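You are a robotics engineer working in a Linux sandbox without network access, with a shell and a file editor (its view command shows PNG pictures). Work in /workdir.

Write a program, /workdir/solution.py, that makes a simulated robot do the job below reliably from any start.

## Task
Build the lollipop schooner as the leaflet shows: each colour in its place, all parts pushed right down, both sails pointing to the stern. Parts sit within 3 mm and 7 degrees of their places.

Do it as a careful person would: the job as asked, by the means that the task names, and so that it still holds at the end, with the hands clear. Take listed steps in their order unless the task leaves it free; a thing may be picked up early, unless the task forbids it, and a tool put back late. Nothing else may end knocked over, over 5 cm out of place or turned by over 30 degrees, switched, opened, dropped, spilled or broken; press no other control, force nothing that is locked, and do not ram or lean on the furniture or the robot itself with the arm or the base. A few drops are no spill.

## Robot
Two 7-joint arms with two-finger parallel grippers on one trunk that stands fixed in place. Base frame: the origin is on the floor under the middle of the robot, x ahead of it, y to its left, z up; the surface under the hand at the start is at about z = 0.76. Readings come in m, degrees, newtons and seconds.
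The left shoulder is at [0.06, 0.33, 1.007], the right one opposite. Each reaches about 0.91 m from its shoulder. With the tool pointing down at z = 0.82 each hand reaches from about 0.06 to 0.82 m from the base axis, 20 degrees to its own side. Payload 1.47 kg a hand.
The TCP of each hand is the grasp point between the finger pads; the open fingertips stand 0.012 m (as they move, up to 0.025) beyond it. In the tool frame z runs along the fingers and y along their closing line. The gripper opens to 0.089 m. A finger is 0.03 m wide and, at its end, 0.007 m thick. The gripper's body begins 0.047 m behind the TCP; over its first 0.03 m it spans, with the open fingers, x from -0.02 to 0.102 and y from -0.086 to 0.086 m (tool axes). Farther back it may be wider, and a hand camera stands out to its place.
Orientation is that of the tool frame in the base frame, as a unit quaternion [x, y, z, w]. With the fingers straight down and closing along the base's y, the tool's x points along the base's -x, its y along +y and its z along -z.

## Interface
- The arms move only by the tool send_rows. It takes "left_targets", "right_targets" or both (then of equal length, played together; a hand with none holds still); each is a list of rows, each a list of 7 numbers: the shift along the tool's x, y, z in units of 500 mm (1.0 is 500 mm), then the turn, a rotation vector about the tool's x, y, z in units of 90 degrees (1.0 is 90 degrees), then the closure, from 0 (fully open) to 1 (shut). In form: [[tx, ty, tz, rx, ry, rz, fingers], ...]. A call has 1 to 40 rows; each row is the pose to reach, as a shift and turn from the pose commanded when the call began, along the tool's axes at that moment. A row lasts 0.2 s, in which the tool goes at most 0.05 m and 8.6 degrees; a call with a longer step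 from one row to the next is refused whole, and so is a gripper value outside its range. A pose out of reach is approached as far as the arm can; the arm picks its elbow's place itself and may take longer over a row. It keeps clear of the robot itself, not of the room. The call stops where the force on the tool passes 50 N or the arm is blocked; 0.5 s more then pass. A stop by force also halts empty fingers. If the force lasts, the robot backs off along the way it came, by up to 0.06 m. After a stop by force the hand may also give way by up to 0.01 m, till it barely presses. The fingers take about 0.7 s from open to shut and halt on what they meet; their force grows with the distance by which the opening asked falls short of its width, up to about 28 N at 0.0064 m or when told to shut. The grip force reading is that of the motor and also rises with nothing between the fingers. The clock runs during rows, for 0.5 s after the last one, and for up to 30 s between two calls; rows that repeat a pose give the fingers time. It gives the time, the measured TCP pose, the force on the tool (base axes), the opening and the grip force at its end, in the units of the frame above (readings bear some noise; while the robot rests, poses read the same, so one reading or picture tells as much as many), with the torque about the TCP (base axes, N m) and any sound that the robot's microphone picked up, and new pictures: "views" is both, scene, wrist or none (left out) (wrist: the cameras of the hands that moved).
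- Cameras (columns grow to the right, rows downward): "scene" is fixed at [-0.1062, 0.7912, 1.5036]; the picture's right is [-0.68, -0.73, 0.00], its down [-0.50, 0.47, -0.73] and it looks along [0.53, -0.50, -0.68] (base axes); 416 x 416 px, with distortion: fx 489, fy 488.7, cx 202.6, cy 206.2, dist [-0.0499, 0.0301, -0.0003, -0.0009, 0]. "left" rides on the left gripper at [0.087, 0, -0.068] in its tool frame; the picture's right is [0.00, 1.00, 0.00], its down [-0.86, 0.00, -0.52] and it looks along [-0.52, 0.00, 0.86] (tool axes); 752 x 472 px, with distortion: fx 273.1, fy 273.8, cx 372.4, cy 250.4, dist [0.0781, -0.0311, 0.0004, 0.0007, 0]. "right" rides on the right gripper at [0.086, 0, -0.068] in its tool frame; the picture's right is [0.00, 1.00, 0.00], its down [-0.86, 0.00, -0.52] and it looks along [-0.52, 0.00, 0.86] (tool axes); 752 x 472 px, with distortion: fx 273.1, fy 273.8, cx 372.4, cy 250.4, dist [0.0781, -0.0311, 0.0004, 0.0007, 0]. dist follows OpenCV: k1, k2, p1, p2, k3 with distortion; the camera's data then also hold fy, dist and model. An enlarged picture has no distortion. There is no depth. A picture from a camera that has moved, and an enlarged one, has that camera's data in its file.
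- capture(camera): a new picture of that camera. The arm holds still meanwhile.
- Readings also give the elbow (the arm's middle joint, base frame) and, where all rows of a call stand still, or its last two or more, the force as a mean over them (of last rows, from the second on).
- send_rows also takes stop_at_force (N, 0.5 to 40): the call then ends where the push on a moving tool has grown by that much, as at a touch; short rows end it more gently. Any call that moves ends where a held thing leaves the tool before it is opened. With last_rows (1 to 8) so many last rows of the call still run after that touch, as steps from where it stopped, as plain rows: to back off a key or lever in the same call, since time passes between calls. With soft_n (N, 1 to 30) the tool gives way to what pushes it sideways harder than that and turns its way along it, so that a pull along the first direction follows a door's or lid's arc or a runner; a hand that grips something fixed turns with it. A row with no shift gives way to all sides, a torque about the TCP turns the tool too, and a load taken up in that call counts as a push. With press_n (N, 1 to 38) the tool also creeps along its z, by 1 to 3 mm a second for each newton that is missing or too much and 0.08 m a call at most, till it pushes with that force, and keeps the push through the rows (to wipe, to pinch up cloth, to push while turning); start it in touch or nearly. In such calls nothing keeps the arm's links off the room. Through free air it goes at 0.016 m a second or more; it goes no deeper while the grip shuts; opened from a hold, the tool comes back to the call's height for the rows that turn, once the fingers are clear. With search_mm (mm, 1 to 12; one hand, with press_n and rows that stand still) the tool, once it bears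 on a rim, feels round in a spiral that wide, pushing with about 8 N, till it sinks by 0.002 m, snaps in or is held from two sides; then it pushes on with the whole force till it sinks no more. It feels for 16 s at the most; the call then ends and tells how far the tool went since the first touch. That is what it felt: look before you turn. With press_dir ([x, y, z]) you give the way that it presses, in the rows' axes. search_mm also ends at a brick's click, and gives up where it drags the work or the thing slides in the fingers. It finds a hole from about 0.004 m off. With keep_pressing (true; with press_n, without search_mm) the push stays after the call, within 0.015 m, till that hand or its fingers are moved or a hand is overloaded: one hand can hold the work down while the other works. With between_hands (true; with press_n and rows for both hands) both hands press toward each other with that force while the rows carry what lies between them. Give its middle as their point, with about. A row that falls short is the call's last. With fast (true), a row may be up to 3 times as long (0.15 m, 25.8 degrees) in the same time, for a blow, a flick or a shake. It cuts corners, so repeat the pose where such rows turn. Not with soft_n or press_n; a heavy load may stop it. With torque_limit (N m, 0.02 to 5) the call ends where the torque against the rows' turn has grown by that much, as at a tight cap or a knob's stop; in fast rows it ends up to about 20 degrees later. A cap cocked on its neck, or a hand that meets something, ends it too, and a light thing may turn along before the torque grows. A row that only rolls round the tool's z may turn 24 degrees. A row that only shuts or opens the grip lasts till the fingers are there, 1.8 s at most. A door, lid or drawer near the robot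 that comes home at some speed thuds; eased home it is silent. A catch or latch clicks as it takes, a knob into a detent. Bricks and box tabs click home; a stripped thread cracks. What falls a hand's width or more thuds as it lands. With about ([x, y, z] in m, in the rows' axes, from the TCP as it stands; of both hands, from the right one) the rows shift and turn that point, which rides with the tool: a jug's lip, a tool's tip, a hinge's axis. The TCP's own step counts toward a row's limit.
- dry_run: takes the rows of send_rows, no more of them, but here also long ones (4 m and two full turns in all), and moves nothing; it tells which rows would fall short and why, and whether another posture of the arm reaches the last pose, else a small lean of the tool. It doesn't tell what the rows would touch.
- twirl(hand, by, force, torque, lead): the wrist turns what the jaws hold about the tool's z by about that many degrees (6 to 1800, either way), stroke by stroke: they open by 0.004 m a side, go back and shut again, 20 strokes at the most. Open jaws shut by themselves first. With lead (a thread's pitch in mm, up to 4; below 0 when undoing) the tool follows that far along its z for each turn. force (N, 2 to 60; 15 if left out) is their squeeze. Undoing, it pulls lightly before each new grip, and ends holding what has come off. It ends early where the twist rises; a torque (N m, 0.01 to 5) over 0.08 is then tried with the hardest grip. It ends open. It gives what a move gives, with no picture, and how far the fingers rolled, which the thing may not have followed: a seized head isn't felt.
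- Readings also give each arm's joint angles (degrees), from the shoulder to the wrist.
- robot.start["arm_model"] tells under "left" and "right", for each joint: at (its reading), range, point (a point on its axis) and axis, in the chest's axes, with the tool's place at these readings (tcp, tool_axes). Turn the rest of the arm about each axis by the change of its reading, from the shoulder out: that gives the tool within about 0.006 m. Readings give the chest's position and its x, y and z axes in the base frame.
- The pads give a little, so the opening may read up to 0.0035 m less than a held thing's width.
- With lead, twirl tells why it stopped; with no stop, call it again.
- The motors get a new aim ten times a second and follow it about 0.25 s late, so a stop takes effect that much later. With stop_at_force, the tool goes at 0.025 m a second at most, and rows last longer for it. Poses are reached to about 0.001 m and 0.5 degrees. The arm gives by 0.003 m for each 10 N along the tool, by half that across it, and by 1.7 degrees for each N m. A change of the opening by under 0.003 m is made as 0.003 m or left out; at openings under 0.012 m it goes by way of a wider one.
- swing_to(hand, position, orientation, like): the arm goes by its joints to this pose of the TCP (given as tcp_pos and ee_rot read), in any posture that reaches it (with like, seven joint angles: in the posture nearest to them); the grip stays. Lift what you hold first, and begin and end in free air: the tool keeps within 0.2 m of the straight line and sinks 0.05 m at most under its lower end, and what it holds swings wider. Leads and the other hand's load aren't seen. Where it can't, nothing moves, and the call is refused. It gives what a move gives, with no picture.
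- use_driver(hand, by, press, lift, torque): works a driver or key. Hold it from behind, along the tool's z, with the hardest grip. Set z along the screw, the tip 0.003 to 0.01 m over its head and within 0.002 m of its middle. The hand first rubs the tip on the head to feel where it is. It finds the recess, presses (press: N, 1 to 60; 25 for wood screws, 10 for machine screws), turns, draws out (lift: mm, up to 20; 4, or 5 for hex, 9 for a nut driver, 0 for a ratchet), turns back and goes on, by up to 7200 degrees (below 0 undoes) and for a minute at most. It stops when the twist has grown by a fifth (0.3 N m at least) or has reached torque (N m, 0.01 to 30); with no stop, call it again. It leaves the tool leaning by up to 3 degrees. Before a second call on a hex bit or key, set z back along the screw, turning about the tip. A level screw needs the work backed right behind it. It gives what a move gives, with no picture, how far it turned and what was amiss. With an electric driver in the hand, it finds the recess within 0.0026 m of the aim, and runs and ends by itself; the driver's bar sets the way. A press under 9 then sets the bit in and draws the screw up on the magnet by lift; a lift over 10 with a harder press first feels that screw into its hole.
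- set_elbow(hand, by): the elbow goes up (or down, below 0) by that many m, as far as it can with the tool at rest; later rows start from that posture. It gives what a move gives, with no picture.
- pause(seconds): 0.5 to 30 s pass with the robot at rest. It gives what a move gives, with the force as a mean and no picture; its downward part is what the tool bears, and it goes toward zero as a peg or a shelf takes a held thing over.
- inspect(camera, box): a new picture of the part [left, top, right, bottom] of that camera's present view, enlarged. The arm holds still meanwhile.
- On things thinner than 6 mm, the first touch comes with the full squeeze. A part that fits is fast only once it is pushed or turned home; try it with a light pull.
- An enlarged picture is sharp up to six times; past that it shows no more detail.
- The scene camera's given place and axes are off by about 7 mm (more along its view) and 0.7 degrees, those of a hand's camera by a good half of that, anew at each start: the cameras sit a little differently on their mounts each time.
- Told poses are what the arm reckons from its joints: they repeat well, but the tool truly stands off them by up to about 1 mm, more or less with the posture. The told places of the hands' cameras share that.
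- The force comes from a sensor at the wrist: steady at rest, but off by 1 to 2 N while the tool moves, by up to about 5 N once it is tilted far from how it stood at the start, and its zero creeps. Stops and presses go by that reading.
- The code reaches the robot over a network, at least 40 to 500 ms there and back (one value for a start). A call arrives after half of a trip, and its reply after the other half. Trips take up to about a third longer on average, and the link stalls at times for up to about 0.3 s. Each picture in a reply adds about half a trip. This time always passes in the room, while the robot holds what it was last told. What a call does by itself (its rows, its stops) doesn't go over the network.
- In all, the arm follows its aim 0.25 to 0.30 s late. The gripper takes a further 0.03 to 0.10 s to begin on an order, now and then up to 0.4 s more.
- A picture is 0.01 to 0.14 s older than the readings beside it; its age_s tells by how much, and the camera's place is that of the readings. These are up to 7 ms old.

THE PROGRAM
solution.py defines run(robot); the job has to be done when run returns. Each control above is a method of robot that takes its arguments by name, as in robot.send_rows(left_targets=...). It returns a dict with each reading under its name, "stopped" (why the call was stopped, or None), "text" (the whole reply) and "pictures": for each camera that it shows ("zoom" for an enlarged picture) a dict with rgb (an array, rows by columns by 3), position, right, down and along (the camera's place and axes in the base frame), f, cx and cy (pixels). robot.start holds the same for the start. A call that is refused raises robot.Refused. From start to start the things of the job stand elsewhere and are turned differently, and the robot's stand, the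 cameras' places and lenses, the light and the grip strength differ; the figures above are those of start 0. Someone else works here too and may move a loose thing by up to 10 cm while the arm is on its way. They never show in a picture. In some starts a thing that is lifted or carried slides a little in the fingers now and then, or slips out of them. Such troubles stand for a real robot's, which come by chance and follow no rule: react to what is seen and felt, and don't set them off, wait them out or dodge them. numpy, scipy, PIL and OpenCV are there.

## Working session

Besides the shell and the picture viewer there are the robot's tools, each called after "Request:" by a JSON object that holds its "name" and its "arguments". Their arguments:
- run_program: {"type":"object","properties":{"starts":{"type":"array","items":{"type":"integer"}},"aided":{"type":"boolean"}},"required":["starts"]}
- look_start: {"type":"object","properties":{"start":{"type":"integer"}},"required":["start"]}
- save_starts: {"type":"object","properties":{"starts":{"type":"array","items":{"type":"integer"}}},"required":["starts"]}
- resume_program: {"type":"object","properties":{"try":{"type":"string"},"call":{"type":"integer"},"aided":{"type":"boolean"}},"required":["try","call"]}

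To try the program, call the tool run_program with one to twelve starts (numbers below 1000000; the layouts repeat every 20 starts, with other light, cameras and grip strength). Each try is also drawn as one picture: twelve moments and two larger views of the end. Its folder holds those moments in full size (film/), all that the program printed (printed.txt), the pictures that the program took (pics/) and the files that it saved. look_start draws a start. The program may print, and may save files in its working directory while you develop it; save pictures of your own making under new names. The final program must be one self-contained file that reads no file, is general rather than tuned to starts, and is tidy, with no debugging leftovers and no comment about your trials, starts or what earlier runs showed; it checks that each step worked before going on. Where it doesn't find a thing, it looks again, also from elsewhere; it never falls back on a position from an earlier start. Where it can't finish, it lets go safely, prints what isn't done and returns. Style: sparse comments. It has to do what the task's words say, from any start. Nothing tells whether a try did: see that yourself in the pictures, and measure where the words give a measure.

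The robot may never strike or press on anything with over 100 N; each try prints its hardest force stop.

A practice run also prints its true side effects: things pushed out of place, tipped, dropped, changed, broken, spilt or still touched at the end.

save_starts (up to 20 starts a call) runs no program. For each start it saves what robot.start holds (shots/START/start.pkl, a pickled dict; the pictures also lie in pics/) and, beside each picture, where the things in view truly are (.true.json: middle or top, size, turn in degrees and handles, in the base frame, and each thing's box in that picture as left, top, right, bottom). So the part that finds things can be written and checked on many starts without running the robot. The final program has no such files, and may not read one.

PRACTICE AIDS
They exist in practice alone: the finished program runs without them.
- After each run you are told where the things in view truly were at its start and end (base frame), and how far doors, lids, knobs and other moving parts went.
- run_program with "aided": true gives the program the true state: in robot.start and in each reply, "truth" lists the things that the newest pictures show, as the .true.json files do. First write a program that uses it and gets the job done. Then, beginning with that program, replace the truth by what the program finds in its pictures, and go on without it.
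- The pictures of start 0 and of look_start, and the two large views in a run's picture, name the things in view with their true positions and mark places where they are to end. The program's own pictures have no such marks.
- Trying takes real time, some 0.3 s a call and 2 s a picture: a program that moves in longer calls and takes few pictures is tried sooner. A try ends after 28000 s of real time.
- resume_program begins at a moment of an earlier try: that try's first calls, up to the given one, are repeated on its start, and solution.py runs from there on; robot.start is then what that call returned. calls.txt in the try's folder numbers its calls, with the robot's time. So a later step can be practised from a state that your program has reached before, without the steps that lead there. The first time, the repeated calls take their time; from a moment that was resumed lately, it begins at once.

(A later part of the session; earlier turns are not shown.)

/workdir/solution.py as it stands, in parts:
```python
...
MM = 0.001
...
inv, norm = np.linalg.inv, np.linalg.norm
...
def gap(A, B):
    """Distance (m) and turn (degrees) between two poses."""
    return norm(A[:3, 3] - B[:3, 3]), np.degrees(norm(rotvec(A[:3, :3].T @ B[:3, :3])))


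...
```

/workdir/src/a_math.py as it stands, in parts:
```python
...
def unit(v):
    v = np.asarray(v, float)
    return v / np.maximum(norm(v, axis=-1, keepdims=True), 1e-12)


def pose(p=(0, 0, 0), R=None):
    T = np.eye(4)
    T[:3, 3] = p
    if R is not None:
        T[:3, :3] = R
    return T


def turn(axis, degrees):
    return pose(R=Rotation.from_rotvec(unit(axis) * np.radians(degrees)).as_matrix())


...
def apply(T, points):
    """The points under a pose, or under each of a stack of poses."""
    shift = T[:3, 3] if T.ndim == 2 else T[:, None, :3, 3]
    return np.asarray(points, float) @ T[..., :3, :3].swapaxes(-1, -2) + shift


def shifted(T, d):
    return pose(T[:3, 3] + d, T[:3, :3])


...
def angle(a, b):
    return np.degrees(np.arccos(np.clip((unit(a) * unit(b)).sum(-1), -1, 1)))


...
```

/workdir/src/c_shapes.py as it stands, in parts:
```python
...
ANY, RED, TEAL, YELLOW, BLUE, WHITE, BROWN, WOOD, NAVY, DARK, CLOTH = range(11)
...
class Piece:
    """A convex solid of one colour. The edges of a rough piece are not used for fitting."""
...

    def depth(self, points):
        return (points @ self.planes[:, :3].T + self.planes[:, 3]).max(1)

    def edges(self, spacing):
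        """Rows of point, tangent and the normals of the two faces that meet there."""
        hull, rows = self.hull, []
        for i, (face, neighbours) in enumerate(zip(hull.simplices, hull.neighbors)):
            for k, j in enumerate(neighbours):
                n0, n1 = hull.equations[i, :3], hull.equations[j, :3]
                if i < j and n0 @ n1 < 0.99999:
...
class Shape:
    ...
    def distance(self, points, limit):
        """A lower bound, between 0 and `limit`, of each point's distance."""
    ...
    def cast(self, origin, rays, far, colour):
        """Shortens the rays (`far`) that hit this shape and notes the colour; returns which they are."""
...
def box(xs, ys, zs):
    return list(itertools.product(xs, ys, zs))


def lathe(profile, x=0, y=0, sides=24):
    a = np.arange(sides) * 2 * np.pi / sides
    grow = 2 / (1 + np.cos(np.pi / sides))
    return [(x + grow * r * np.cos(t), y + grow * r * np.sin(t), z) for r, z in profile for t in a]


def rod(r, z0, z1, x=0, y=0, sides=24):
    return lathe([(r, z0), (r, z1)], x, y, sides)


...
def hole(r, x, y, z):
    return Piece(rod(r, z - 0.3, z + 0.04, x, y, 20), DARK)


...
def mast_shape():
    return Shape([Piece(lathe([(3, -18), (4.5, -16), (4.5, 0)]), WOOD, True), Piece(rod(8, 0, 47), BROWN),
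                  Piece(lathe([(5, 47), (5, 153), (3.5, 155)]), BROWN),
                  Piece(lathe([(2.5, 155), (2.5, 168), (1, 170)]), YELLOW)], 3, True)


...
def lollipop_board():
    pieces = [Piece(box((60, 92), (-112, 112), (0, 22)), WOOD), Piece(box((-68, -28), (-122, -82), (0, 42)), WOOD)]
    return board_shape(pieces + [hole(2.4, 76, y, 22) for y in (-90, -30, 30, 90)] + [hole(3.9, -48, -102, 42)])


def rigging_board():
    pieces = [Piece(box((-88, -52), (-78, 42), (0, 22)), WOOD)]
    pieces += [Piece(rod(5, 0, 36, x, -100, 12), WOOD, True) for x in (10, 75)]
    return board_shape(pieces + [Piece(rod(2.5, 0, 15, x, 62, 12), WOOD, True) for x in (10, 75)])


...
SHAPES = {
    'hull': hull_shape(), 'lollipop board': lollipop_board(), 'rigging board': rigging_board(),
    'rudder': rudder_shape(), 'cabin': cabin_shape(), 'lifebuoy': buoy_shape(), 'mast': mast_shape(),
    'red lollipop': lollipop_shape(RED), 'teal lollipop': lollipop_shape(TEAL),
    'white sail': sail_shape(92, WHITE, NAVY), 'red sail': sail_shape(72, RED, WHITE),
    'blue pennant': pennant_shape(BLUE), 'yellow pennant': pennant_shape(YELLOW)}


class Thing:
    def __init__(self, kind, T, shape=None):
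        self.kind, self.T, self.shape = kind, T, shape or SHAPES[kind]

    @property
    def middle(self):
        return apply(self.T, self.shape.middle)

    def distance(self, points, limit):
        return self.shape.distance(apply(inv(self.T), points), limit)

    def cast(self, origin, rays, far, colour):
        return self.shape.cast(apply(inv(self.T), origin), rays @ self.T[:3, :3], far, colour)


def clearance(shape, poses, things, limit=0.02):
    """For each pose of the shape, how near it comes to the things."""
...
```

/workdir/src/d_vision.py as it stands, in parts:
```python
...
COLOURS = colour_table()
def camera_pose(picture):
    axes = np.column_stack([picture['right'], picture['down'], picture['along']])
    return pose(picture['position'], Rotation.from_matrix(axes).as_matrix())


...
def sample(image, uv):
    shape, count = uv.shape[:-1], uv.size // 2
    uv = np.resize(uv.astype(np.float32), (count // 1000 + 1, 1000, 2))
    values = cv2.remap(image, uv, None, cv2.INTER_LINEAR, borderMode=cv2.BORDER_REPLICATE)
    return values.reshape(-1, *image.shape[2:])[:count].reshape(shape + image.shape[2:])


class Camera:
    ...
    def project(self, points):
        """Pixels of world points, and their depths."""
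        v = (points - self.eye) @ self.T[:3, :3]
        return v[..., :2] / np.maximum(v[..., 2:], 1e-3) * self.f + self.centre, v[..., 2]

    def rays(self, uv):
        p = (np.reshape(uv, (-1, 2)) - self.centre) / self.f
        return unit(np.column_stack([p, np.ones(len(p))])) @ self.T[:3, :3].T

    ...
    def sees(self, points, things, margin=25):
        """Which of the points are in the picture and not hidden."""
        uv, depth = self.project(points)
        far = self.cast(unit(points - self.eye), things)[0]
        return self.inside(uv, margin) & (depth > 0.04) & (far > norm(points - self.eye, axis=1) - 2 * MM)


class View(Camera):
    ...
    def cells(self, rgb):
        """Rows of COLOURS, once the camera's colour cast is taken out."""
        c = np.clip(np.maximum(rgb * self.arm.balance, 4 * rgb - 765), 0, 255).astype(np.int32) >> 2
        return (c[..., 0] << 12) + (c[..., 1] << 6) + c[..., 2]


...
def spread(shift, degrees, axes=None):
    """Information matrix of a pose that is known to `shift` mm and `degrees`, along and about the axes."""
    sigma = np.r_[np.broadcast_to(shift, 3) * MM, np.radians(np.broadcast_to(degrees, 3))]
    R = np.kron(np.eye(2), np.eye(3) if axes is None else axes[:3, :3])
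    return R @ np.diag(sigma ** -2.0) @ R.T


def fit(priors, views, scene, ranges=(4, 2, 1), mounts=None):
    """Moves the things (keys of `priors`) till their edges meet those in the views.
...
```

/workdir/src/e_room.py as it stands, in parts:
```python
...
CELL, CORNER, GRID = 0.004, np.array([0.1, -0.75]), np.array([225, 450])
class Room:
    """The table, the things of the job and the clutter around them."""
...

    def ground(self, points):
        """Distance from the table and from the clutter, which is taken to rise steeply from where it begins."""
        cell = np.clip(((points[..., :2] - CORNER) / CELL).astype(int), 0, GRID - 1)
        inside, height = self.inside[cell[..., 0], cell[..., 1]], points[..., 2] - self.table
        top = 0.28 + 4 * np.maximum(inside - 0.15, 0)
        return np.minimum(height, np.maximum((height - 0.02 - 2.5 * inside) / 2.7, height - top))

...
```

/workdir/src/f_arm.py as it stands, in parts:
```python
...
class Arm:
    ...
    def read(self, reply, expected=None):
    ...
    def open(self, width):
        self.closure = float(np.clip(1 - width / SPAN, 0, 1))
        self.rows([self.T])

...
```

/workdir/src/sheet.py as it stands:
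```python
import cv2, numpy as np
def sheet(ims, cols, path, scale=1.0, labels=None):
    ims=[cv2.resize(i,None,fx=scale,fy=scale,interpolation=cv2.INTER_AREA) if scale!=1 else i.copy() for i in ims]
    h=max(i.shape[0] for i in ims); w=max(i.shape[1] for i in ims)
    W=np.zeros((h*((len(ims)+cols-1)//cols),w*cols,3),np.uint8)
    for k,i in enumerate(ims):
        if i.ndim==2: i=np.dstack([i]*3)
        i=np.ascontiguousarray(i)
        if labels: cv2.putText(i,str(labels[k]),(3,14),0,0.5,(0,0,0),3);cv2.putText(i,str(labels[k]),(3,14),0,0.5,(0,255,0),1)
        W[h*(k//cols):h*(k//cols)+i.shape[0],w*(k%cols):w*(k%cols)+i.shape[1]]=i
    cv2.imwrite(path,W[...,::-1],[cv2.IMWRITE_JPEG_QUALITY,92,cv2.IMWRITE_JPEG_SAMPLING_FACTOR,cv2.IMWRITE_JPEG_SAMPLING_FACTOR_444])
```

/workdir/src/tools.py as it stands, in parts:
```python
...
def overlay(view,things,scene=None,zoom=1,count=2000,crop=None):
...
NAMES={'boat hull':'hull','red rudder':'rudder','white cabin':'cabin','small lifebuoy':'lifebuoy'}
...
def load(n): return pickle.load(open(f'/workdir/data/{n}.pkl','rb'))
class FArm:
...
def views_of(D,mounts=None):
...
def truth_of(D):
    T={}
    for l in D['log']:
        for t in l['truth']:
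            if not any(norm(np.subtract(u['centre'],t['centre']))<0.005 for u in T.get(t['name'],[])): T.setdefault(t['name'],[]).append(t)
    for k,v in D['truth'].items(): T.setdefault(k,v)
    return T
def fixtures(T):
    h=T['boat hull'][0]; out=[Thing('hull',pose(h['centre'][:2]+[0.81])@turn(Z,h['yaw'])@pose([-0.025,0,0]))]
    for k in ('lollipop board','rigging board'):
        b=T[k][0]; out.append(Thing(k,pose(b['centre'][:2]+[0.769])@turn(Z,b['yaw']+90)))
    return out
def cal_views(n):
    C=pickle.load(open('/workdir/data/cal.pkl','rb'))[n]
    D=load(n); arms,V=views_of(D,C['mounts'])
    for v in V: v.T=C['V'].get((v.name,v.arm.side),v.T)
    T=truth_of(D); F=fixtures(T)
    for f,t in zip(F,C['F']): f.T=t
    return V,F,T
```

View /workdir/v/a.jpg

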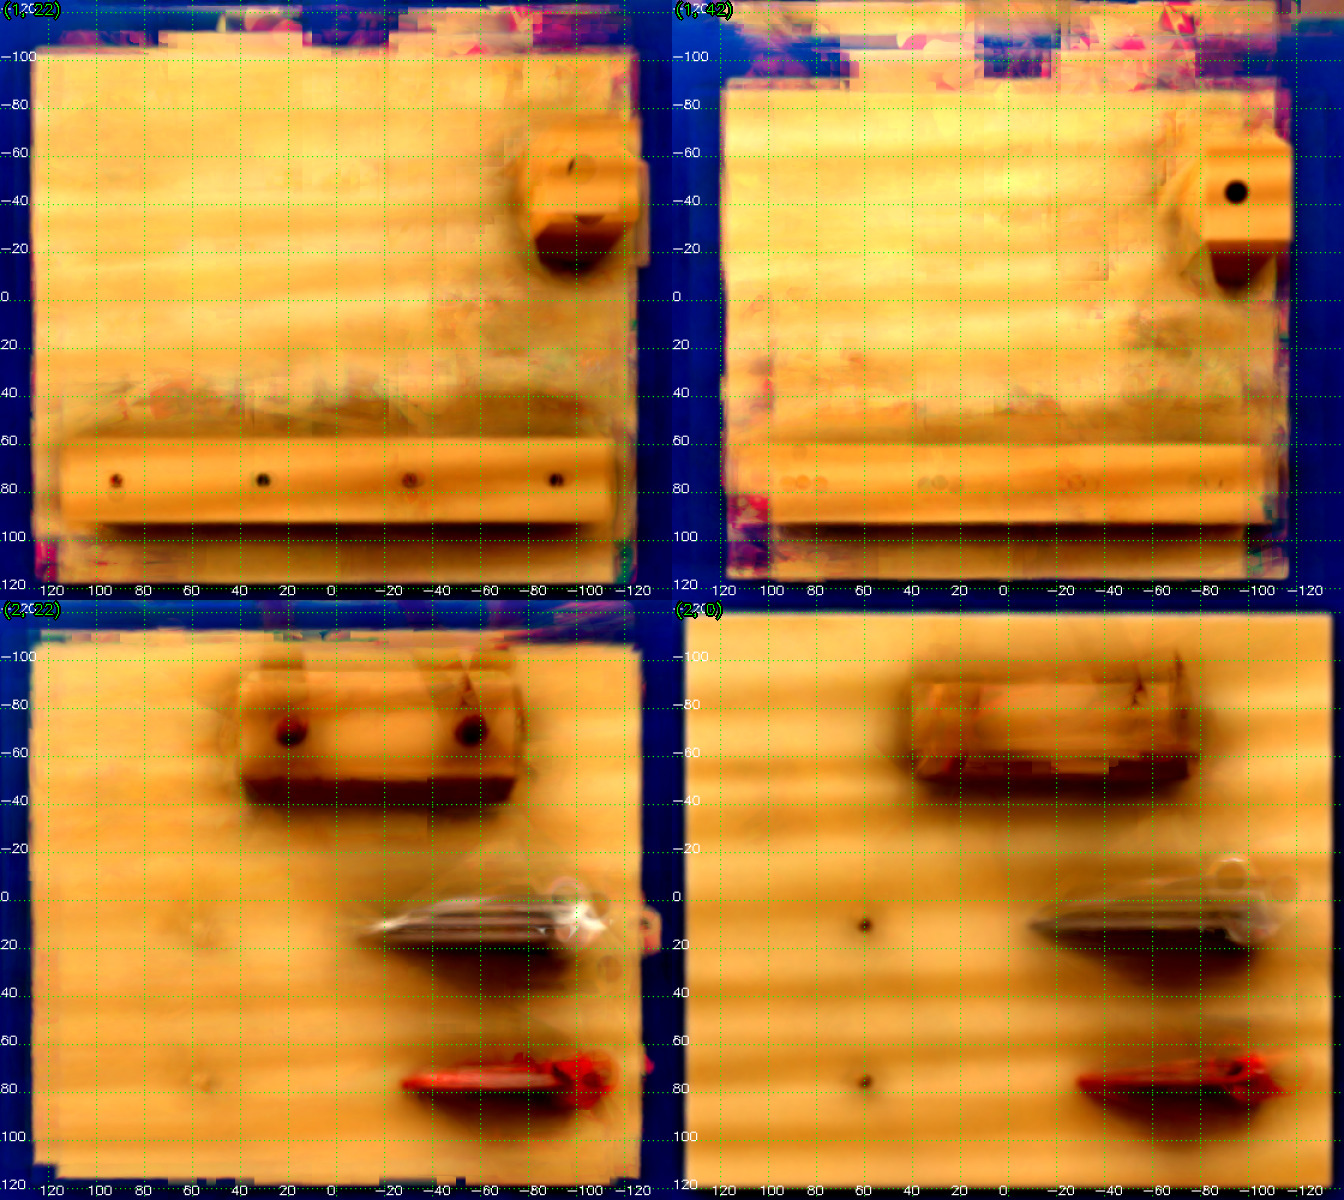

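```bash
cd /workdir; python3 - <<'E'
s=open('src/c_shapes.py').read()
s=s.replace("[Piece(box((60, 92), (-112, 112), (0, 22)), WOOD), Piece(box((-68, -28), (-122, -82), (0, 42)), WOOD)]","[Piece(box((58, 92), (-113, 113), (0, 23)), WOOD), Piece(box((-65, -25), (-117, -82), (0, 41)), WOOD)]")
s=s.replace("[hole(2.4, 76, y, 22) for y in (-90, -30, 30, 90)] + [hole(3.9, -48, -102, 42)]","[hole(2.4, 75, y, 23) for y in (-90, -30, 30, 90)] + [hole(3.9, -45, -95, 41)]")
s=s.replace("box((-88, -52), (-78, 42), (0, 22))","box((-88, -52), (-75, 39), (0, 23))").replace("rod(2.5, 0, 15, x, 62, 12)","rod(2.5, 0, 15, x, 60, 12)")
s=s.replace("""    return Shape([Piece(lathe([(3, -18), (4.5, -16), (4.5, 0)]), WOOD, True), Piece(rod(8, 0, 47), BROWN),
                  Piece(lathe([(5, 47), (5, 153), (3.5, 155)]), BROWN),
                  Piece(lathe([(2.5, 155), (2.5, 168), (1, 170)]), YELLOW)], 3, True)""","""    return Shape([Piece(lathe([(3, -23), (4.5, -21), (4.5, 0)]), WOOD, True), Piece(rod(8, 0, 42), BROWN),
                  Piece(lathe([(5, 42), (5, 148), (3.5, 150)]), BROWN),
                  Piece(lathe([(2.5, 150), (2.5, 163), (1, 165)]), YELLOW)], 3, True)""")
open('src/c_shapes.py','w').write(s)
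E
cat > src/g_find.py <<'E'


# ---------------------------------------------------------------- finding the hull, the boards and the clutter

def plan_points(z):
    xy = CORNER + CELL * (np.indices(GRID).transpose(1, 2, 0) + 0.5)
    return np.dstack([xy, np.full(GRID, z)])


def plan_colours(view, z, things=()):
    """How likely each colour is over the plan at height z; all zero where the view doesn't show it."""
    points = plan_points(z)
    seen = view.sees(points.reshape(-1, 3), things, 2).reshape(GRID)
    seen = cv2.erode(seen.astype(np.uint8), np.ones((3, 3)))
    return COLOURS[view.cells(sample(view.rgb, view.project(points)[0]))] * seen[..., None]


def front_edge(views, table):
    cloth = np.max([plan_colours(v, table)[..., [CLOTH, BLUE]].sum(2) for v in views], 0) > 0.5
    cloth = cv2.morphologyEx(cloth.astype(np.uint8), cv2.MORPH_OPEN, np.ones((3, 3)))
    return CORNER[0] + CELL * np.median(cloth.argmax(0)[cloth.any(0)])


def match_outline(views, kind, z, front, taken):
    """The level pose at which the thing's wooden top best stands out from the cloth, and how well (0 to 1)."""
    colours = np.array([plan_colours(v, z) for v in views])
    colours = colours.sum(0) / np.maximum(colours.sum((0, 3)), 0.5)[..., None]
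    wood, cloth = colours[..., [WOOD, BROWN]].sum(2), colours[..., [CLOTH, BLUE, NAVY]].sum(2)
    points = plan_points(z)
    wood[points[..., 0] < front - 0.015] = 0
    for thing in taken:
        wood[thing.distance(plan_points(thing.T[2, 3]), 0.01) < 0.004] = 0
    image = np.pad(wood - cloth, 50).astype(np.float32)
    corners, best = SHAPES[kind].pieces[0].corners, (-np.inf,)
    for degrees in range(0, 360 if kind == 'hull' else 180, 3):
        polygon = cv2.convexHull((apply(turn(Z, degrees), corners)[:, 1::-1] * 16 / CELL + 800).astype(np.int32))
        top = cv2.fillConvexPoly(np.zeros((101, 101), np.float32), polygon, 1, shift=4)
        rim, around = top - cv2.erode(top, np.ones((11, 11))), cv2.dilate(top, np.ones((9, 9))) - top
        template = 0.25 * top / top.sum() + 0.35 * rim / rim.sum() - 0.4 * around / around.sum()
        _, score, _, (j, i) = cv2.minMaxLoc(cv2.matchTemplate(image, template, cv2.TM_CCORR))
        best = max(best, (score, i, j, degrees))
    score, i, j, degrees = best
    return pose(points[i, j]) @ turn(Z, degrees), score


def balance_colours(arm, views, things):
    """Sets the gains that give the wood its usual colour in this arm's pictures."""
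    ratios = []
    for view in (v for v in views if v.arm is arm):
        uv = np.mgrid[3:view.size[0]:6, 3:view.size[1]:6].reshape(2, -1).T
        rgb = sample(view.rgb, uv[view.cast(view.rays(uv), things)[1] == WOOD]) + 1
        ratios += list((rgb / rgb[:, 1:2])[rgb.max(1) < 235])
    if len(ratios) > 100:
        arm.balance = (np.array([1.33, 1, 0.59]) / np.median(ratios, 0)).astype(np.float32)


def map_clutter(room, views):
    """Clutter is whatever covers the cloth, apart from the things of the job and specks."""
    def disc(radius):
        return cv2.getStructuringElement(cv2.MORPH_ELLIPSE, (2 * radius + 1,) * 2)

    points = plan_points(room.table)
    free = np.max([plan_colours(v, room.table, room.things)[..., [CLOTH, BLUE]].sum(2) for v in views], 0) > 0.7
    near = np.min([thing.distance(points + 0.004 * Z, 0.05) for thing in room.things], 0)
    free = cv2.morphologyEx((free | (near < 0.014) | (points[..., 0] < room.front + 0.02)).astype(np.uint8), cv2.MORPH_OPEN, disc(2))
    labels = cv2.connectedComponents(free, connectivity=4)[1]
    clutter = cv2.morphologyEx((labels != labels[0, 0]).astype(np.uint8), cv2.MORPH_OPEN, disc(5))
    room.inside = CELL * (cv2.distanceTransform(clutter, cv2.DIST_L2, 5) - cv2.distanceTransform(1 - clutter, cv2.DIST_L2, 5))
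E
cat > /tmp/b.py <<'E'
exec(open('/workdir/src/tools.py').read())
ims=[]
for n in range(20,40):
    t0=time.time()
    D=load(n); T=truth_of(D); arms,V=views_of(D); F=fixtures(T); O=V[:2]
    room=Room(); room.front=front_edge(O,0.76); s=f'{n} {room.front:.3f}'
    for kind,z in (('lollipop board',0.769),('lollipop board',0.769),('hull',0.81)):
        P,sc=match_outline(O,kind,z,room.front,room.things); room.things.append(Thing(kind,P))
        f=min(F,key=lambda f:gap(f.T,P)[0]); g=gap(f.T,P); s+=f' | {f.kind[:4]} {sc:.2f} {g[0]*1e3:.0f} {g[1]:.0f}'
    print(s,round(time.time()-t0,1))
    V,F,T=cal_views(n); room.things=F; V=[v for v in V if v.name[:3] not in ('fin','lea')]
    for a in {v.arm for v in V}: balance_colours(a,V,F)
    map_clutter(room,V)
    im=sample(O[0].rgb,O[0].project(plan_points(0.76))[0]); im2=sample(O[1].rgb,O[1].project(plan_points(0.76))[0]); im[:,:230]=im2[:,:230]
    im[np.abs(room.inside)<=CELL*1.01]=(0,255,0); ims.append(im.astype('uint8')[:200,10:440][::-1,::-1])
sheet(ims,4,'/workdir/v/a.jpg',0.9,list(range(20,40)))
E
python3 /tmp/b.py
```

```text
20 0.304 | rigg 0.80 2 1 | loll 0.77 8 1 | hull 0.73 3 1 2.0
21 0.304 | rigg 0.81 4 180 | loll 0.76 3 0 | hull 0.80 3 1 2.0
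22 0.344 | rigg 0.74 3 2 | loll 0.68 5 0 | hull 0.72 1 0 2.1
23 0.300 | loll 0.80 3 0 | rigg 0.76 5 179 | hull 0.77 2 1 2.0
24 0.300 | rigg 0.76 5 0 | loll 0.69 5 177 | hull 0.73 3 2 2.0
25 0.364 | rigg 0.72 3 0 | loll 0.70 9 0 | hull 0.65 2 1 1.8
26 0.296 | rigg 0.79 6 1 | loll 0.73 8 0 | hull 0.76 5 1 2.1
27 0.300 | rigg 0.74 4 0 | loll 0.72 9 179 | hull 0.81 4 1 1.9
28 0.404 | rigg 0.65 5 0 | loll 0.64 4 0 | hull 0.72 5 1 1.9
29 0.300 | loll 0.77 5 0 | rigg 0.76 2 0 | hull 0.74 5 1 2.0
30 0.344 | loll 0.74 5 0 | rigg 0.73 7 1 | hull 0.77 1 1 2.0
31 0.344 | rigg 0.83 2 0 | loll 0.76 4 180 | hull 0.85 2 1 2.1
32 0.268 | rigg 0.80 6 0 | loll 0.58 7 1 | hull 0.77 6 0 2.1
33 0.344 | rigg 0.75 1 0 | loll 0.74 4 0 | hull 0.78 2 1 1.9
34 0.300 | rigg 0.82 9 0 | loll 0.75 2 1 | hull 0.78 6 0 1.8
35 0.344 | loll 0.79 2 0 | rigg 0.77 2 1 | hull 0.79 2 1 1.9
36 0.272 | rigg 0.80 5 0 | loll 0.74 10 179 | hull 0.83 5 0 2.0
37 0.344 | rigg 0.80 5 1 | loll 0.77 2 180 | hull 0.81 2 2 1.9
38 0.268 | rigg 0.75 4 0 | loll 0.73 7 0 | hull 0.70 4 1 2.2
39 0.292 | rigg 0.83 11 180 | loll 0.76 9 0 | hull 0.80 7 0 2.1
```

View /workdir/v/a.jpg

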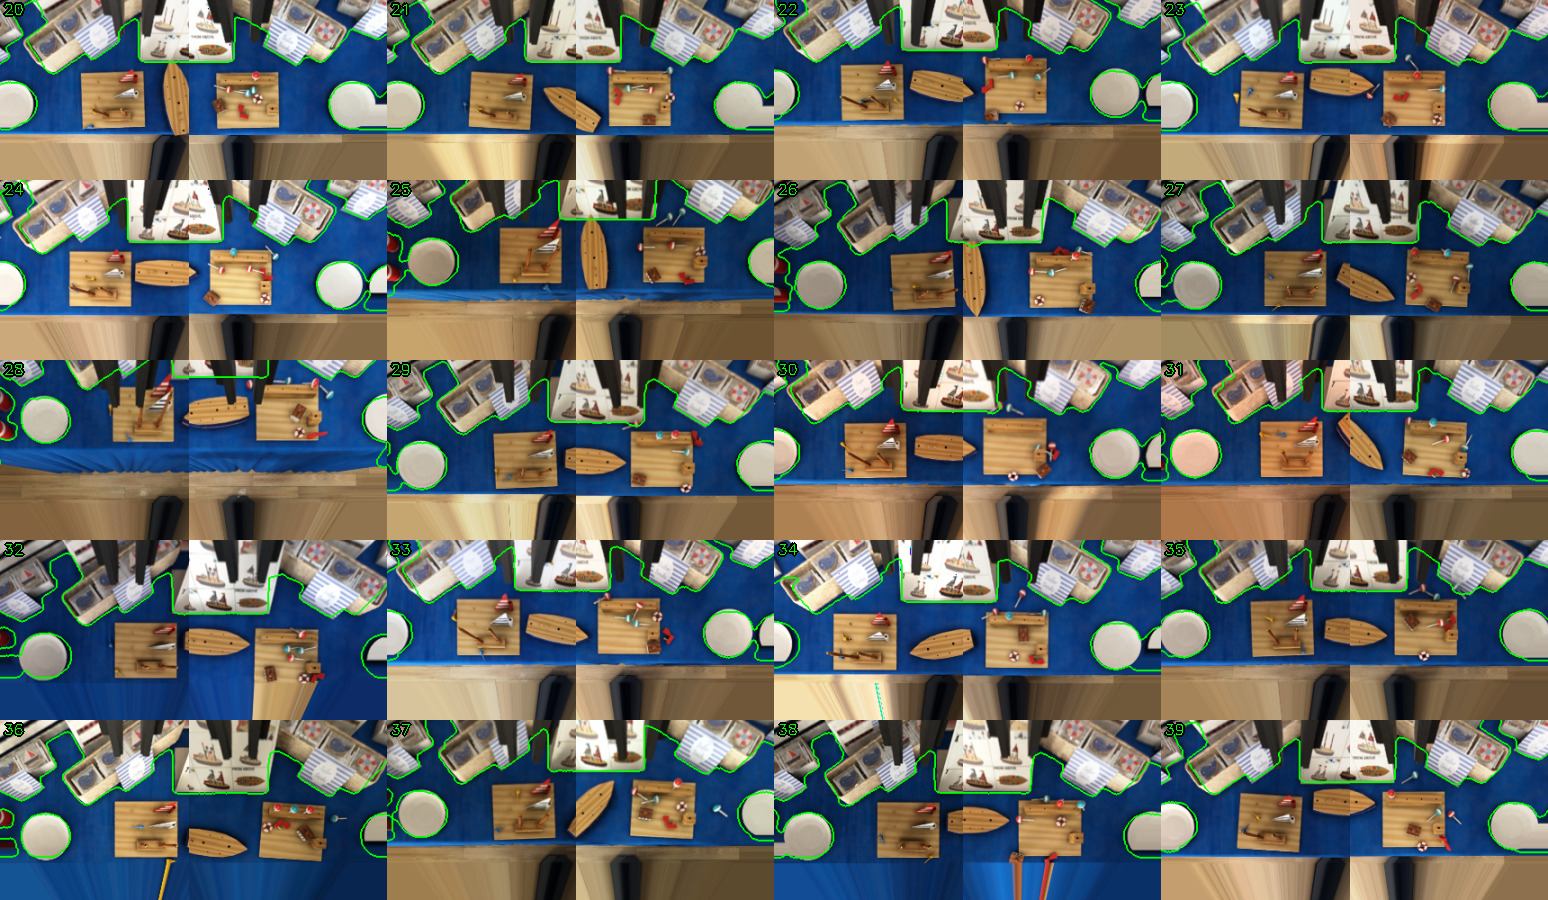

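```bash
cd /workdir; cat > src/h_search.py <<'E'


# ---------------------------------------------------------------- finding parts

KEY_COLOURS = {'rudder': RED, 'cabin': BROWN, 'lifebuoy': RED, 'mast': BROWN, 'red lollipop': RED, 'teal lollipop': TEAL,
               'white sail': WHITE, 'red sail': RED, 'blue pennant': BLUE, 'yellow pennant': YELLOW}
MATCH = 2.8


class Evidence:
    """What a view says for or against each colour, over and above the things known so far."""

    def __init__(self, view, room, things, corners):
        self.view = view
        uv, depth = view.project(corners)
        low, high = np.clip([uv.min(0), uv.max(0)], [[0, 0], [8, 8]], [view.size - 9, view.size - 1])
        step = max(1.0, 0.5 * MM * view.f[0] / depth.mean())
        self.shape = ((high - low)[::-1] / step / 2).astype(int).clip(2) * 2
        self.per_mm = view.f[0] * MM / max(depth.mean(), 0.05) / step
        uv = low + step * np.indices(self.shape)[::-1].transpose(1, 2, 0)
        self.K = np.vstack([np.column_stack([np.diag(view.f), view.centre - low]) / step + 0.5 * np.outer([1, 1], Z), Z])
        self.chance = COLOURS[view.cells(sample(cv2.GaussianBlur(view.rgb, (0, 0), 0.4 * step), uv))]
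        self.rays = view.rays(uv[::2, ::2] + step / 2)
        self.far = (room.table - view.eye[2]) / np.minimum(self.rays[:, 2], -1e-3)
        spot = view.eye + self.rays * self.far[:, None]
        self.colour = np.where((room.depth(spot) > -0.004) | (spot[:, 0] < room.front), ANY, CLOTH)
        self.add(list(things) + view.hands)

    def add(self, things):
        def spread_out(values):
            return values.reshape(self.shape // 2).repeat(2, 0).repeat(2, 1)

        for thing in things:
            thing.cast(self.view.eye, self.rays, self.far, self.colour)
        self.depth = spread_out(self.far * (self.rays @ self.view.T[:3, 2])).astype(np.float32)
        colour = spread_out(self.colour)
        expected = np.take_along_axis(self.chance, colour[..., None], 2)[..., 0]
        self.against = np.log(0.06 + 0.95 * np.where(colour == ANY, 0.4, expected))

    def maps(self, colours, blur):
        maps = [np.log(0.03 + 0.95 * self.chance[..., c]) - self.against for c in colours]
        maps = np.array([cv2.GaussianBlur(m, (0, 0), blur * self.per_mm) for m in maps], np.float32)
        return maps

    def read(self, maps, layers, poses, points):
        """The maps' values at the points under each pose, and whether they are seen."""
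        M = (self.K @ (inv(self.view.T) @ poses)[:, :3]).astype(np.float32)
        x, y, z = (M[:, :, :3] @ points.T.astype(np.float32) + M[:, :, 3:]).transpose(1, 0, 2)
        z = np.maximum(z, 0.01)
        x, y = x / z, y / z
        seen = (x >= 0) & (y >= 0) & (x < self.shape[1]) & (y < self.shape[0])
        pixel = (y.astype(np.int32) * self.shape[1] + x.astype(np.int32)) * seen
        seen &= z < self.depth.ravel()[pixel] + 2 * MM
        return maps.ravel()[pixel + layers * self.depth.size] * seen, seen


@functools.cache
def samples(kind):
    """Surface points for scoring, the area each stands for, and likely orientations."""
    shape = SHAPES[kind]
    skin = shape.skin[shape.skin[:, 6] != ANY]
    turns = Rotation.random(20000, 1).as_matrix()
    height = -((shape.corners[::3] - skin[:, :3].mean(0)) @ turns[:, 2].T).min(0)
    odds = np.exp(-(height - height.min()) / (0.1 * shape.radius))
    upright = Rotation.from_rotvec(RNG.uniform(0, 2 * np.pi, (600, 1)) * Z).as_matrix()
    turns = np.concatenate([turns[RNG.choice(len(turns), 1800, p=odds / odds.sum())], turns[:600], upright])
    return RNG.permutation(skin), len(skin) * (shape.grain / MM) ** 2, turns


class Search:
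    """Looks for parts round a place, by trying poses against the colours in several views."""

    def __init__(self, room, views, centre, radius, known):
        self.room, self.known = room, list(known)
        self.low = np.r_[centre[:2] - radius, room.table]
        self.high = np.r_[centre[:2] + radius, room.table + 0.12]
        corners = np.array(box(*zip(self.low - [0.04, 0.04, 0], self.high + [0.04, 0.04, 0.1])))
        self.evidence = [Evidence(view, room, known, corners) for view in views]
        self.base = Relief(room, known, centre, radius + 0.1)
        self.kept = {}

    def scorer(self, kind, blur, count):
        """A function that gives, for poses, the evidence (summed over square millimetres) and the area seen."""
        skin, area, _ = samples(kind)
        skin, middle = skin[:count], SHAPES[kind].middle
        colours, layers = np.unique(skin[:, 6].astype(int), return_inverse=True)
        maps = [e.maps(colours, blur) + 0.4 * blur for e in self.evidence]

        def score(poses):
            total, visible = np.zeros(len(poses)), np.zeros(len(poses))
            for e, m in zip(self.evidence, maps):
                way = np.einsum('nij,ni->nj', poses[:, :3, :3], unit(e.view.eye - apply(poses, [middle])[:, 0]))
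                facing = np.maximum(way.astype(np.float32) @ skin[:, 3:6].T.astype(np.float32), 0)
                values, seen = e.read(m, layers, poses, skin[:, :3])
                total += (facing * values).sum(1)
                visible += (facing * seen).sum(1)
            over = self.base.height_over(apply(poses, skin[:60, :3]))
            sunk = np.clip(-over / MM - 1 - blur, 0, 10).mean(1)
            aloft = np.clip(over.min(1) / MM - 4 - blur, 0, 20) / 20
            total -= len(skin) * len(maps) * (0.5 * sunk + 0.15 * aloft)
            return total * area / len(skin), visible * area / len(skin)

        return score

    def guesses(self, kind, count):
        skin, _, turns = samples(kind)
        cell = 0.006 if self.high[0] - self.low[0] > 0.25 else 0.004
        voxels = np.mgrid[tuple(slice(a + 0.004, b, cell) for a, b in zip(self.low, self.high))].reshape(3, -1).T
        heat = sum(e.read(e.maps([KEY_COLOURS[kind]], 1.5), 0, np.eye(4)[None], voxels)[0][0] for e in self.evidence)
        odds = np.maximum(heat - 0.4 * max(heat.max(), 0), 0).astype(float) ** 3 + 1e-12
        spots = voxels[RNG.choice(len(voxels), count, p=odds / odds.sum())]
        anchors = RNG.choice(skin[skin[:, 6] == KEY_COLOURS[kind]], count)
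        poses = np.tile(np.eye(4), (count, 1, 1))
        poses[:, :3, :3] = RNG.choice(turns, count)
        poses[:, :3, 3] = spots - np.einsum('nij,nj->ni', poses[:, :3, :3], anchors[:, :3] - 2 * MM * anchors[:, 3:6])
        seats = [t.T @ pose(np.array(p) * MM) @ turn(Z, a) for t in self.known for name, p in SEATS.get(t.kind, [])
                 if name in kind for a in range(0, 360, 10)]
        return np.concatenate([poses, np.reshape(seats, (-1, 4, 4))])

    def best(self, kind, poses):
        """Improves the poses step by step; gives the best as a thing with its score and quality."""
        shape = SHAPES[kind]
        centre = samples(kind)[0][:, :3].mean(0)
        probes = centre + shape.half * np.eye(3)[[2] if shape.round else [0, 1, 2]]
        for blur, count, stages in ((2.5, 50, [(90, 3.5), (45, 2.5)]), (1.2, 110, [(25, 2), (14, 1.3), (8, 1)]),
                                    (0.5, 300, [(4, 0.8), (2, 0.5), (1, 0.3)])):
            score = self.scorer(kind, blur, count)
            for keep, size in stages:
                order = np.argsort(-score(poses)[0])[:40 * keep]
                marks, chosen = apply(poses[order], np.vstack([centre, probes])).reshape(len(order), -1), []
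                free = np.ones(len(order), bool)
                while free.any() and len(chosen) < keep:
                    chosen.append(free.argmax())
                    free &= norm(marks - marks[chosen[-1]], axis=1) > 3 * size * MM
                poses = poses[order[chosen]]
                tries = 24 if keep > 10 else 60
                steps = RNG.normal(size=(len(poses) * tries, 6)) * size * MM * RNG.uniform(0.3, 1.3, (len(poses) * tries, 1))
                steps[::tries] = 0
                steps[:, 3:] /= 0.4 * norm(shape.half * (1 - np.eye(3)), axis=1)
                D = np.tile(np.eye(4), (len(steps), 1, 1))
                D[:, :3, :3] = Rotation.from_rotvec(steps[:, 3:]).as_matrix()
                D[:, :3, 3] = steps[:, :3] + centre - D[:, :3, :3] @ centre
                poses = poses.repeat(tries, 0) @ D
        total, visible = score(poses)
        k = total.argmax()
        thing = Thing(kind, poses[k])
        thing.score = total[k] - 0.2 * visible[k]
        thing.quality = thing.score / MATCH / max(visible[k], 0.3 * samples(kind)[1])
        return thing

    def find(self, kinds, hints=()):
        """As many of the listed parts as the views show."""
        missing, found, misses = list(kinds), [], []
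        while missing:
            options = []
            for kind in sorted(set(missing)):
                former = [t.T for t in hints if t.kind == kind]
                options.append(self.best(kind, np.concatenate([self.guesses(kind, 5000), np.reshape(former, (-1, 4, 4))])))
            options.sort(key=lambda t: -t.score)
            hints, taken = list(hints) + options, []
            for k, thing in enumerate(options):
                if thing.quality < 0.25:
                    misses.append(thing.kind)
                    if misses.count(thing.kind) > 1 and not taken:
                        missing = [kind for kind in missing if kind != thing.kind]
                elif all(clearance(thing.shape, thing.T[None], [t])[0] > 0.006 for t in taken):
                    taken.append(thing)
                    missing.remove(thing.kind)
            for e in self.evidence:
                e.add(taken)
            found += taken
        return found
E
python3 - <<'E'
s=open('/workdir/src/e_room.py').read()
s=s.replace('''    def ground(self, points):
        """Distance from the table and from the clutter, which is taken to rise steeply from where it begins."""
        cell = np.clip(((points[..., :2] - CORNER) / CELL).astype(int), 0, GRID - 1)
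        inside, height = self.inside[cell[..., 0], cell[..., 1]], points[..., 2] - self.table
''','''    def depth(self, points):
        """How far inside the clutter's outline the points lie."""
        cell = np.clip(((points[..., :2] - CORNER) / CELL).astype(int), 0, GRID - 1)
        return self.inside[cell[..., 0], cell[..., 1]]

    def ground(self, points):
        """Distance from the table and from the clutter, which is taken to rise steeply from where it begins."""
        inside, height = self.depth(points), points[..., 2] - self.table
''')
s+='''

class Relief:
    """The height of the hull and the boards round a place, with their holes and without their pins."""

    def __init__(self, room, things, centre, radius):
        self.corner, self.count = centre[:2] - radius, int(radius / MM)
        eye, z = np.r_[centre[:2], 8.0], np.full((self.count,) * 2, room.table)
        rays = unit(np.dstack([self.corner + 2 * MM * (np.indices(z.shape).transpose(1, 2, 0) + 0.5), z]) - eye).reshape(-1, 3)
        far, colour = (room.table - eye[2]) / rays[:, 2], np.zeros(len(rays), int)
        for thing in (t for t in things if t.kind in SEATS):
            thing.cast(eye, rays, far, colour)
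        top = cv2.morphologyEx((eye[2] + far * rays[:, 2]).reshape(z.shape), cv2.MORPH_OPEN, np.ones((7, 7)))
        holes = cv2.dilate((colour == DARK).reshape(z.shape).astype(np.uint8), np.ones((3, 3)))
        self.top = np.maximum(cv2.erode(top, np.ones((2, 2))) - 0.025 * holes, room.table)

    def height_over(self, points):
        cell = np.clip(((points[..., :2] - self.corner) / (2 * MM)).astype(int), 0, self.count - 1)
        return points[..., 2] - self.top[cell[..., 0], cell[..., 1]]
'''
open('/workdir/src/e_room.py','w').write(s)
s=open('/workdir/src/c_shapes.py').read()
s=s.replace('''

class Thing:''','''
SEATS = {
    'hull': [],
    'lollipop board': [('lollipop', (75, y, 68)) for y in (-90, -30, 30, 90)] + [('rudder', (-45, -95, 41))],
    'rigging board': [('mast', (-70, y, 27)) for y in (19, -56)] + [('sail', (x, -100, 0)) for x in (10, 75)]}


class Thing:''')
s=s.replace("[Piece(box((-88, -52), (-75, 39), (0, 23)), WOOD)]","[Piece(box((-88, -52), (-75, 39), (0, 23)), WOOD)] + [hole(4.9, -70, y, 23) for y in (19, -56)]")
open('/workdir/src/c_shapes.py','w').write(s)
E
cat > src/det.py <<'E'
exec(open('/workdir/src/tools.py').read())
LOL=['rudder','cabin','lifebuoy']+['red lollipop','teal lollipop']*2; RIG=['mast','mast','white sail','red sail','blue pennant','yellow pennant']
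def setup(n):
    V,F,T=cal_views(n); room=Room(); room.things=list(F); V=[v for v in V if v.name[:3] not in ('fin','lea')]
    room.front=max(front_edge(V[:2],0.76),min(apply(f.T,f.shape.corners)[:,0].min() for f in F[1:])-0.04)
    for a in {v.arm for v in V}: balance_colours(a,V,F)
    map_clutter(room,V)
    return V,F,{NAMES.get(k,k):v for k,v in T.items()},room
def err(t,T):
    u=min(T.get(t.kind,[dict(centre=[0,0,0],tilt=0)]),key=lambda u:norm(t.middle-u['centre']))
    return norm(t.middle-u['centre'])*1e3, angle(t.T[:3,2],Z)-u['tilt']
if __name__=='__main__':
  for n in map(int,sys.argv[1:]):
    V,F,T,room=setup(n); t0=time.time(); s=f'{n}'; out=[]
    for b,kinds,pre in ((F[1],LOL,'lol'),(F[2],RIG,'rig')):
        W=[v for v in V if v.name[:3]==pre]
        found=Search(room,W,b.T[:3,3],0.25,F).find(kinds)
        fit({t:spread(2,6) for t in found},W,F,(3,2,1.5))
        for t in found:
            e,a=err(t,T); s+=f' {t.kind[:2]+t.kind.split()[-1][0]} {t.quality:.2f}/{t.support:.1f}'+(f'({e:.0f},{a:.0f})' if e>3 or abs(a)>6 else ''); kinds=list(kinds); kinds.remove(t.kind)
        if kinds: s+=f' MISSING {kinds}'
        out+=found
    print(s,round(time.time()-t0),flush=True)
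    pickle.dump([(t.kind,t.T,err(t,T)) for t in out],open(f'/workdir/data/det{n}.pkl','wb'))
E
export OMP_NUM_THREADS=1 OPENBLAS_NUM_THREADS=1; python3 src/det.py 20 21 & python3 src/det.py 30 31; wait
```

```text
30 cac 0.54/0.5(4,30) rur 0.68/0.6 tel 0.89/0.8 lil 0.67/0.7 rel 0.57/0.8 tel 0.63/0.8 rel 0.42/0.8 mam 0.69/0.8 whs 0.32/0.8 res 0.46/0.7 blp 0.44/0.1(225,80) yep 0.38/0.7 mam 0.66/0.7 7
20 rur 0.77/0.8 tel 0.60/0.8 tel 0.60/0.8 lil 0.38/0.7 rel 0.31/0.7(51,-2) rel 0.63/0.7(6,11) MISSING ['cabin'] mam 0.63/0.8 res 0.37/0.7 blp 0.52/0.0(137,101) yep 0.30/0.6(3,176) mam 0.67/0.8 MISSING ['white sail'] 8
31 rur 0.86/0.7 tel 0.82/0.8 lil 0.62/0.7 rel 0.67/0.8 tel 0.77/0.8 rel 0.49/0.8 MISSING ['cabin'] mam 0.65/0.8 res 0.47/0.7 yep 0.43/0.7 blp 0.40/0.8 mam 0.71/0.8 MISSING ['white sail'] 8
21 rur 0.78/0.7 lil 0.63/0.7 rel 0.76/0.8 tel 0.74/0.8 tel 0.61/0.8 rel 0.54/0.8 MISSING ['cabin'] mam 0.64/0.8 res 0.35/0.7 blp 0.36/0.0(47,99) yep 0.37/0.7(3,177) mam 0.70/0.7 MISSING ['white sail'] 7
```

```bash
cd /workdir; cat > /tmp/b.py <<'E'
exec(open('/workdir/src/tools.py').read())
T=truth_of(load(20))
for k,v in T.items():
    k2=NAMES.get(k,k)
    if k2 in SHAPES: print(k,v[0].get('size'),v[0].get('tilt'),v[0].get('foot_top_z'),(SHAPES[k2].half*2e3).round(1))
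for k in ('red rudder','white cabin','small lifebuoy','blue pennant','yellow pennant'):
    print(k,[truth_of(load(n))[k][0]['tilt'] for n in range(20,40)])
for d in ('003','004','007','008','013','014'):
    L=pickle.load(open(f'runs/{d}_start0/log.pkl','rb')); print(d,list(L[0]),[l['name'] for l in L])
E
python3 /tmp/b.py
```

```text
boat hull [0.298, 0.1, 0.059] 0 [0.76, 0.819] [298. 100.  59.]
mast [0.016, 0.016, 0.188] 0 [0.773, 0.961] [ 16.1  16.1 188. ]
red sail [0.081, 0.018, 0.098] 1 [0.768, 0.867] [81.  18.1 98. ]
yellow pennant [0.047, 0.014, 0.021] 0 [0.769, 0.79] [47.  14.1 21. ]
white sail [0.101, 0.018, 0.098] 1 [0.767, 0.867] [101.   18.1  98. ]
blue pennant [0.047, 0.014, 0.021] 0 [0.769, 0.79] [47.  14.1 21. ]
red lollipop [0.027, 0.026, 0.078] 90 [0.769, 0.795] [26. 26. 78.]
teal lollipop [0.027, 0.026, 0.078] 80 [0.758, 0.797] [26. 26. 78.]
white cabin [0.054, 0.042, 0.035] 0 [0.769, 0.804] [54. 42. 35.]
small lifebuoy [0.04, 0.038, 0.012] 0 [0.769, 0.781] [40.1 40.1 12.1]
red rudder [0.054, 0.014, 0.054] 84 [0.765, 0.785] [54. 14. 54.]
lollipop board [0.27, 0.24, 0.051] 0 [0.76, 0.811] [240. 270.  50.]
rigging board [0.27, 0.24, 0.045] 0 [0.76, 0.805] [240. 270.  45.]
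red rudder [84, 84, 81, 84, 84, 84, 84, 84, 65, 83, 84, 84, 80, 84, 84, 84, 84, 84, 92, 65]
white cabin [0, 0, 18, 0, 0, 0, 0, 0, 0, 0, 0, 0, 0, 0, 0, 0, 0, 0, 20, 0]
small lifebuoy [0, 0, 0, 0, 0, 0, 0, 0, 0, 24, 21, 29, 0, 0, 0, 26, 0, 0, 0, 0]
blue pennant [0, 0, 0, 0, 0, 90, 0, 0, 0, 0, 0, 0, 0, 0, 0, 0, 0, 0, 0, 0]
yellow pennant [0, 0, 0, 90, 0, 0, 0, 0, 0, 0, 0, 0, 0, 0, 0, 0, 90, 0, 0, 0]
003 ['name', 'side', 'pic', 'tcp', 'rot', 'cmd', 'truth', 'w', 'q'] ['hull0', 'hullz0', 'hull1', 'hullz1', 'hull2', 'hullz2', 'hull3', 'hullz3', 'cabin0', 'cabin1', 'cabin2', 'rudder0', 'rudder1', 'rudder2', 'buoy0', 'buoy1', 'buoy2', 'lolli0', 'lolli1', 'lolli2', 'rig', 'pen0', 'pen1', 'rig0', 'sail0', 'mast0', 'pen2', 'rig1', 'sail1', 'mast1']
004 ['name', 'side', 'pic', 'T', 'truth', 'w', 'q', 'o'] ['hull0', 'hull1', 'hull2', 'hull3', 'hullside', 'rig0', 'sail0', 'mast0', 'rig1', 'sail1', 'mast1', 'rig2', 'sail2', 'mast2', 'lb0', 'cabin0', 'rudder0', 'buoy0', 'lb1', 'cabin1', 'rudder1', 'buoy1', 'lb2', 'cabin2', 'rudder2', 'buoy2', 'gripside', 'gripfront', 'grip0.25', 'grip0.50', 'grip0.70', 'grip0.85', 'grip1.00']
007 ['name', 'side', 'pic', 'T', 'truth', 'w', 'q', 'o'] ['mast_held', 'mast_held_z', 'mast_over', 'mast_in', 'mast_done', 'sail_pre', 'sail_held', 'sail_held_z', 'sail_over', 'sail_over_r', 'sail_in', 'sail_in_r', 'sail_done']
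008 ['name', 'side', 'pic', 'T', 'truth', 'w', 'q', 'o'] ['rud_pre', 'rud_both', 'rud_after', 'rud_held', 'rud_over', 'rud_in', 'rud_done']
013 ['name', 'side', 'pic', 'T', 'truth', 'w', 'q', 'o'] ['cabin_under', 'cabin_over', 'cabin_in', 'cabin_done', 'buoy_over', 'buoy_in', 'buoy_done', 'lol_pre', 'lol_both', 'lol_after', 'lol_held', 'lol_over', 'lol_in', 'lol_done', 'pen_under', 'pen_over', 'pen_in', 'pen_done']
014 ['name', 'side', 'pic', 'T', 'truth', 'w', 'q', 'o'] ['held0', 'a_pre', 'a_both', 'a_after', 'a_held', 'a_zoom', 'b_pre', 'b_both', 'b_after', 'b_held', 'b_zoom', 'lol_over', 'lol_in', 'lol_done', 'off_over', 'off_in', 'off_done']
```

```bash
cd /workdir; sed -i 's/(-117, -82), (0, 41))/(-117, -82), (0, 42))/; s/hole(3.9, -45, -95, 41)/hole(3.9, -45, -95, 42)/; s/(-45, -95, 41))/(-45, -95, 42))/' src/c_shapes.py
cat > src/close.py <<'E'
exec(open('/workdir/src/tools.py').read())
def old(d):
    L=pickle.load(open(f'/workdir/runs/{d}_start0/log.pkl','rb')); return {l['name']:View(l['pic'],camera_pose(l['pic']),[],AR[l['side']]) for l in L}
AR={k:FArm(k,np.eye(4)) for k in ('left','right')}
V4=old('004'); V3=old('003')
T=truth_of(load(20)); F=fixtures(T)
fit({f:spread([2,2,0.2],[0.05,0.05,0.5]) for f in F},[V4[k] for k in V4 if k[:2] in ('hu','ri','lb')],F,(14,9,5,3,2,1.5),{a:spread(5,0.4) for a in AR.values()})
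V4=old('004'); V3=old('003')
for v in list(V4.values())+list(V3.values()): v.T=v.T@v.arm.mount
def at(kind,c,yaw): R=turn(Z,yaw); return Thing(kind,shifted(R,np.array(c)-apply(R,SHAPES[kind].middle)))
det={k:P for k,P,e in pickle.load(open('/workdir/data/det20.pkl','rb'))}
things=dict(cabin=[at('cabin',[0.425,0.023,0.786],24)],rudder=[Thing('rudder',det['rudder'])],buoy=[Thing('lifebuoy',det['lifebuoy'])],
  sail=[at('white sail',[0.463,0.449,0.817],-88),at('red sail',[0.529,0.442,0.817],-88)],mast=[at('mast',[0.381,0.524,0.867],0),at('mast',[0.383,0.449,0.867],0)],
  pen=[at('yellow pennant',[0.411,0.579,0.779],-171),at('blue pennant',[0.332,0.611,0.779],-73)])
ims=[]
for k in sys.argv[1:]:
    W=[(V3 if k=='pen' else V4)[k+str(i)] for i in range(3)]
    fit({t:spread(3,3) for t in things[k]},W,F,(5,3,2,1,1))
    for t in things[k]: print(t.kind,t.middle*1e3,round(t.support,2))
    for v in W:
        im=overlay(v,things[k],F+things[k],2.01)
        U=np.vstack([v.project(apply(t.T,t.shape.corners))[0] for t in things[k]]); U=U[v.inside(U)]; c=(U.min(0)+U.max(0))/2*2.01; r=max(np.ptp(U,axis=0))*2.01+30
        ims.append(cv2.resize(cv2.getRectSubPix(im,(int(r),int(r)),tuple(c)),(500,500),interpolation=cv2.INTER_AREA))
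sheet(ims,3,'/workdir/v/a.jpg',1)
E
python3 src/close.py cabin rudder buoy
```

```text
cabin [424.31  21.65 786.39] 0.53
rudder [400.05 -77.29 773.72] 0.66
lifebuoy [ 454.48 -138.79  780.42] 0.35
```

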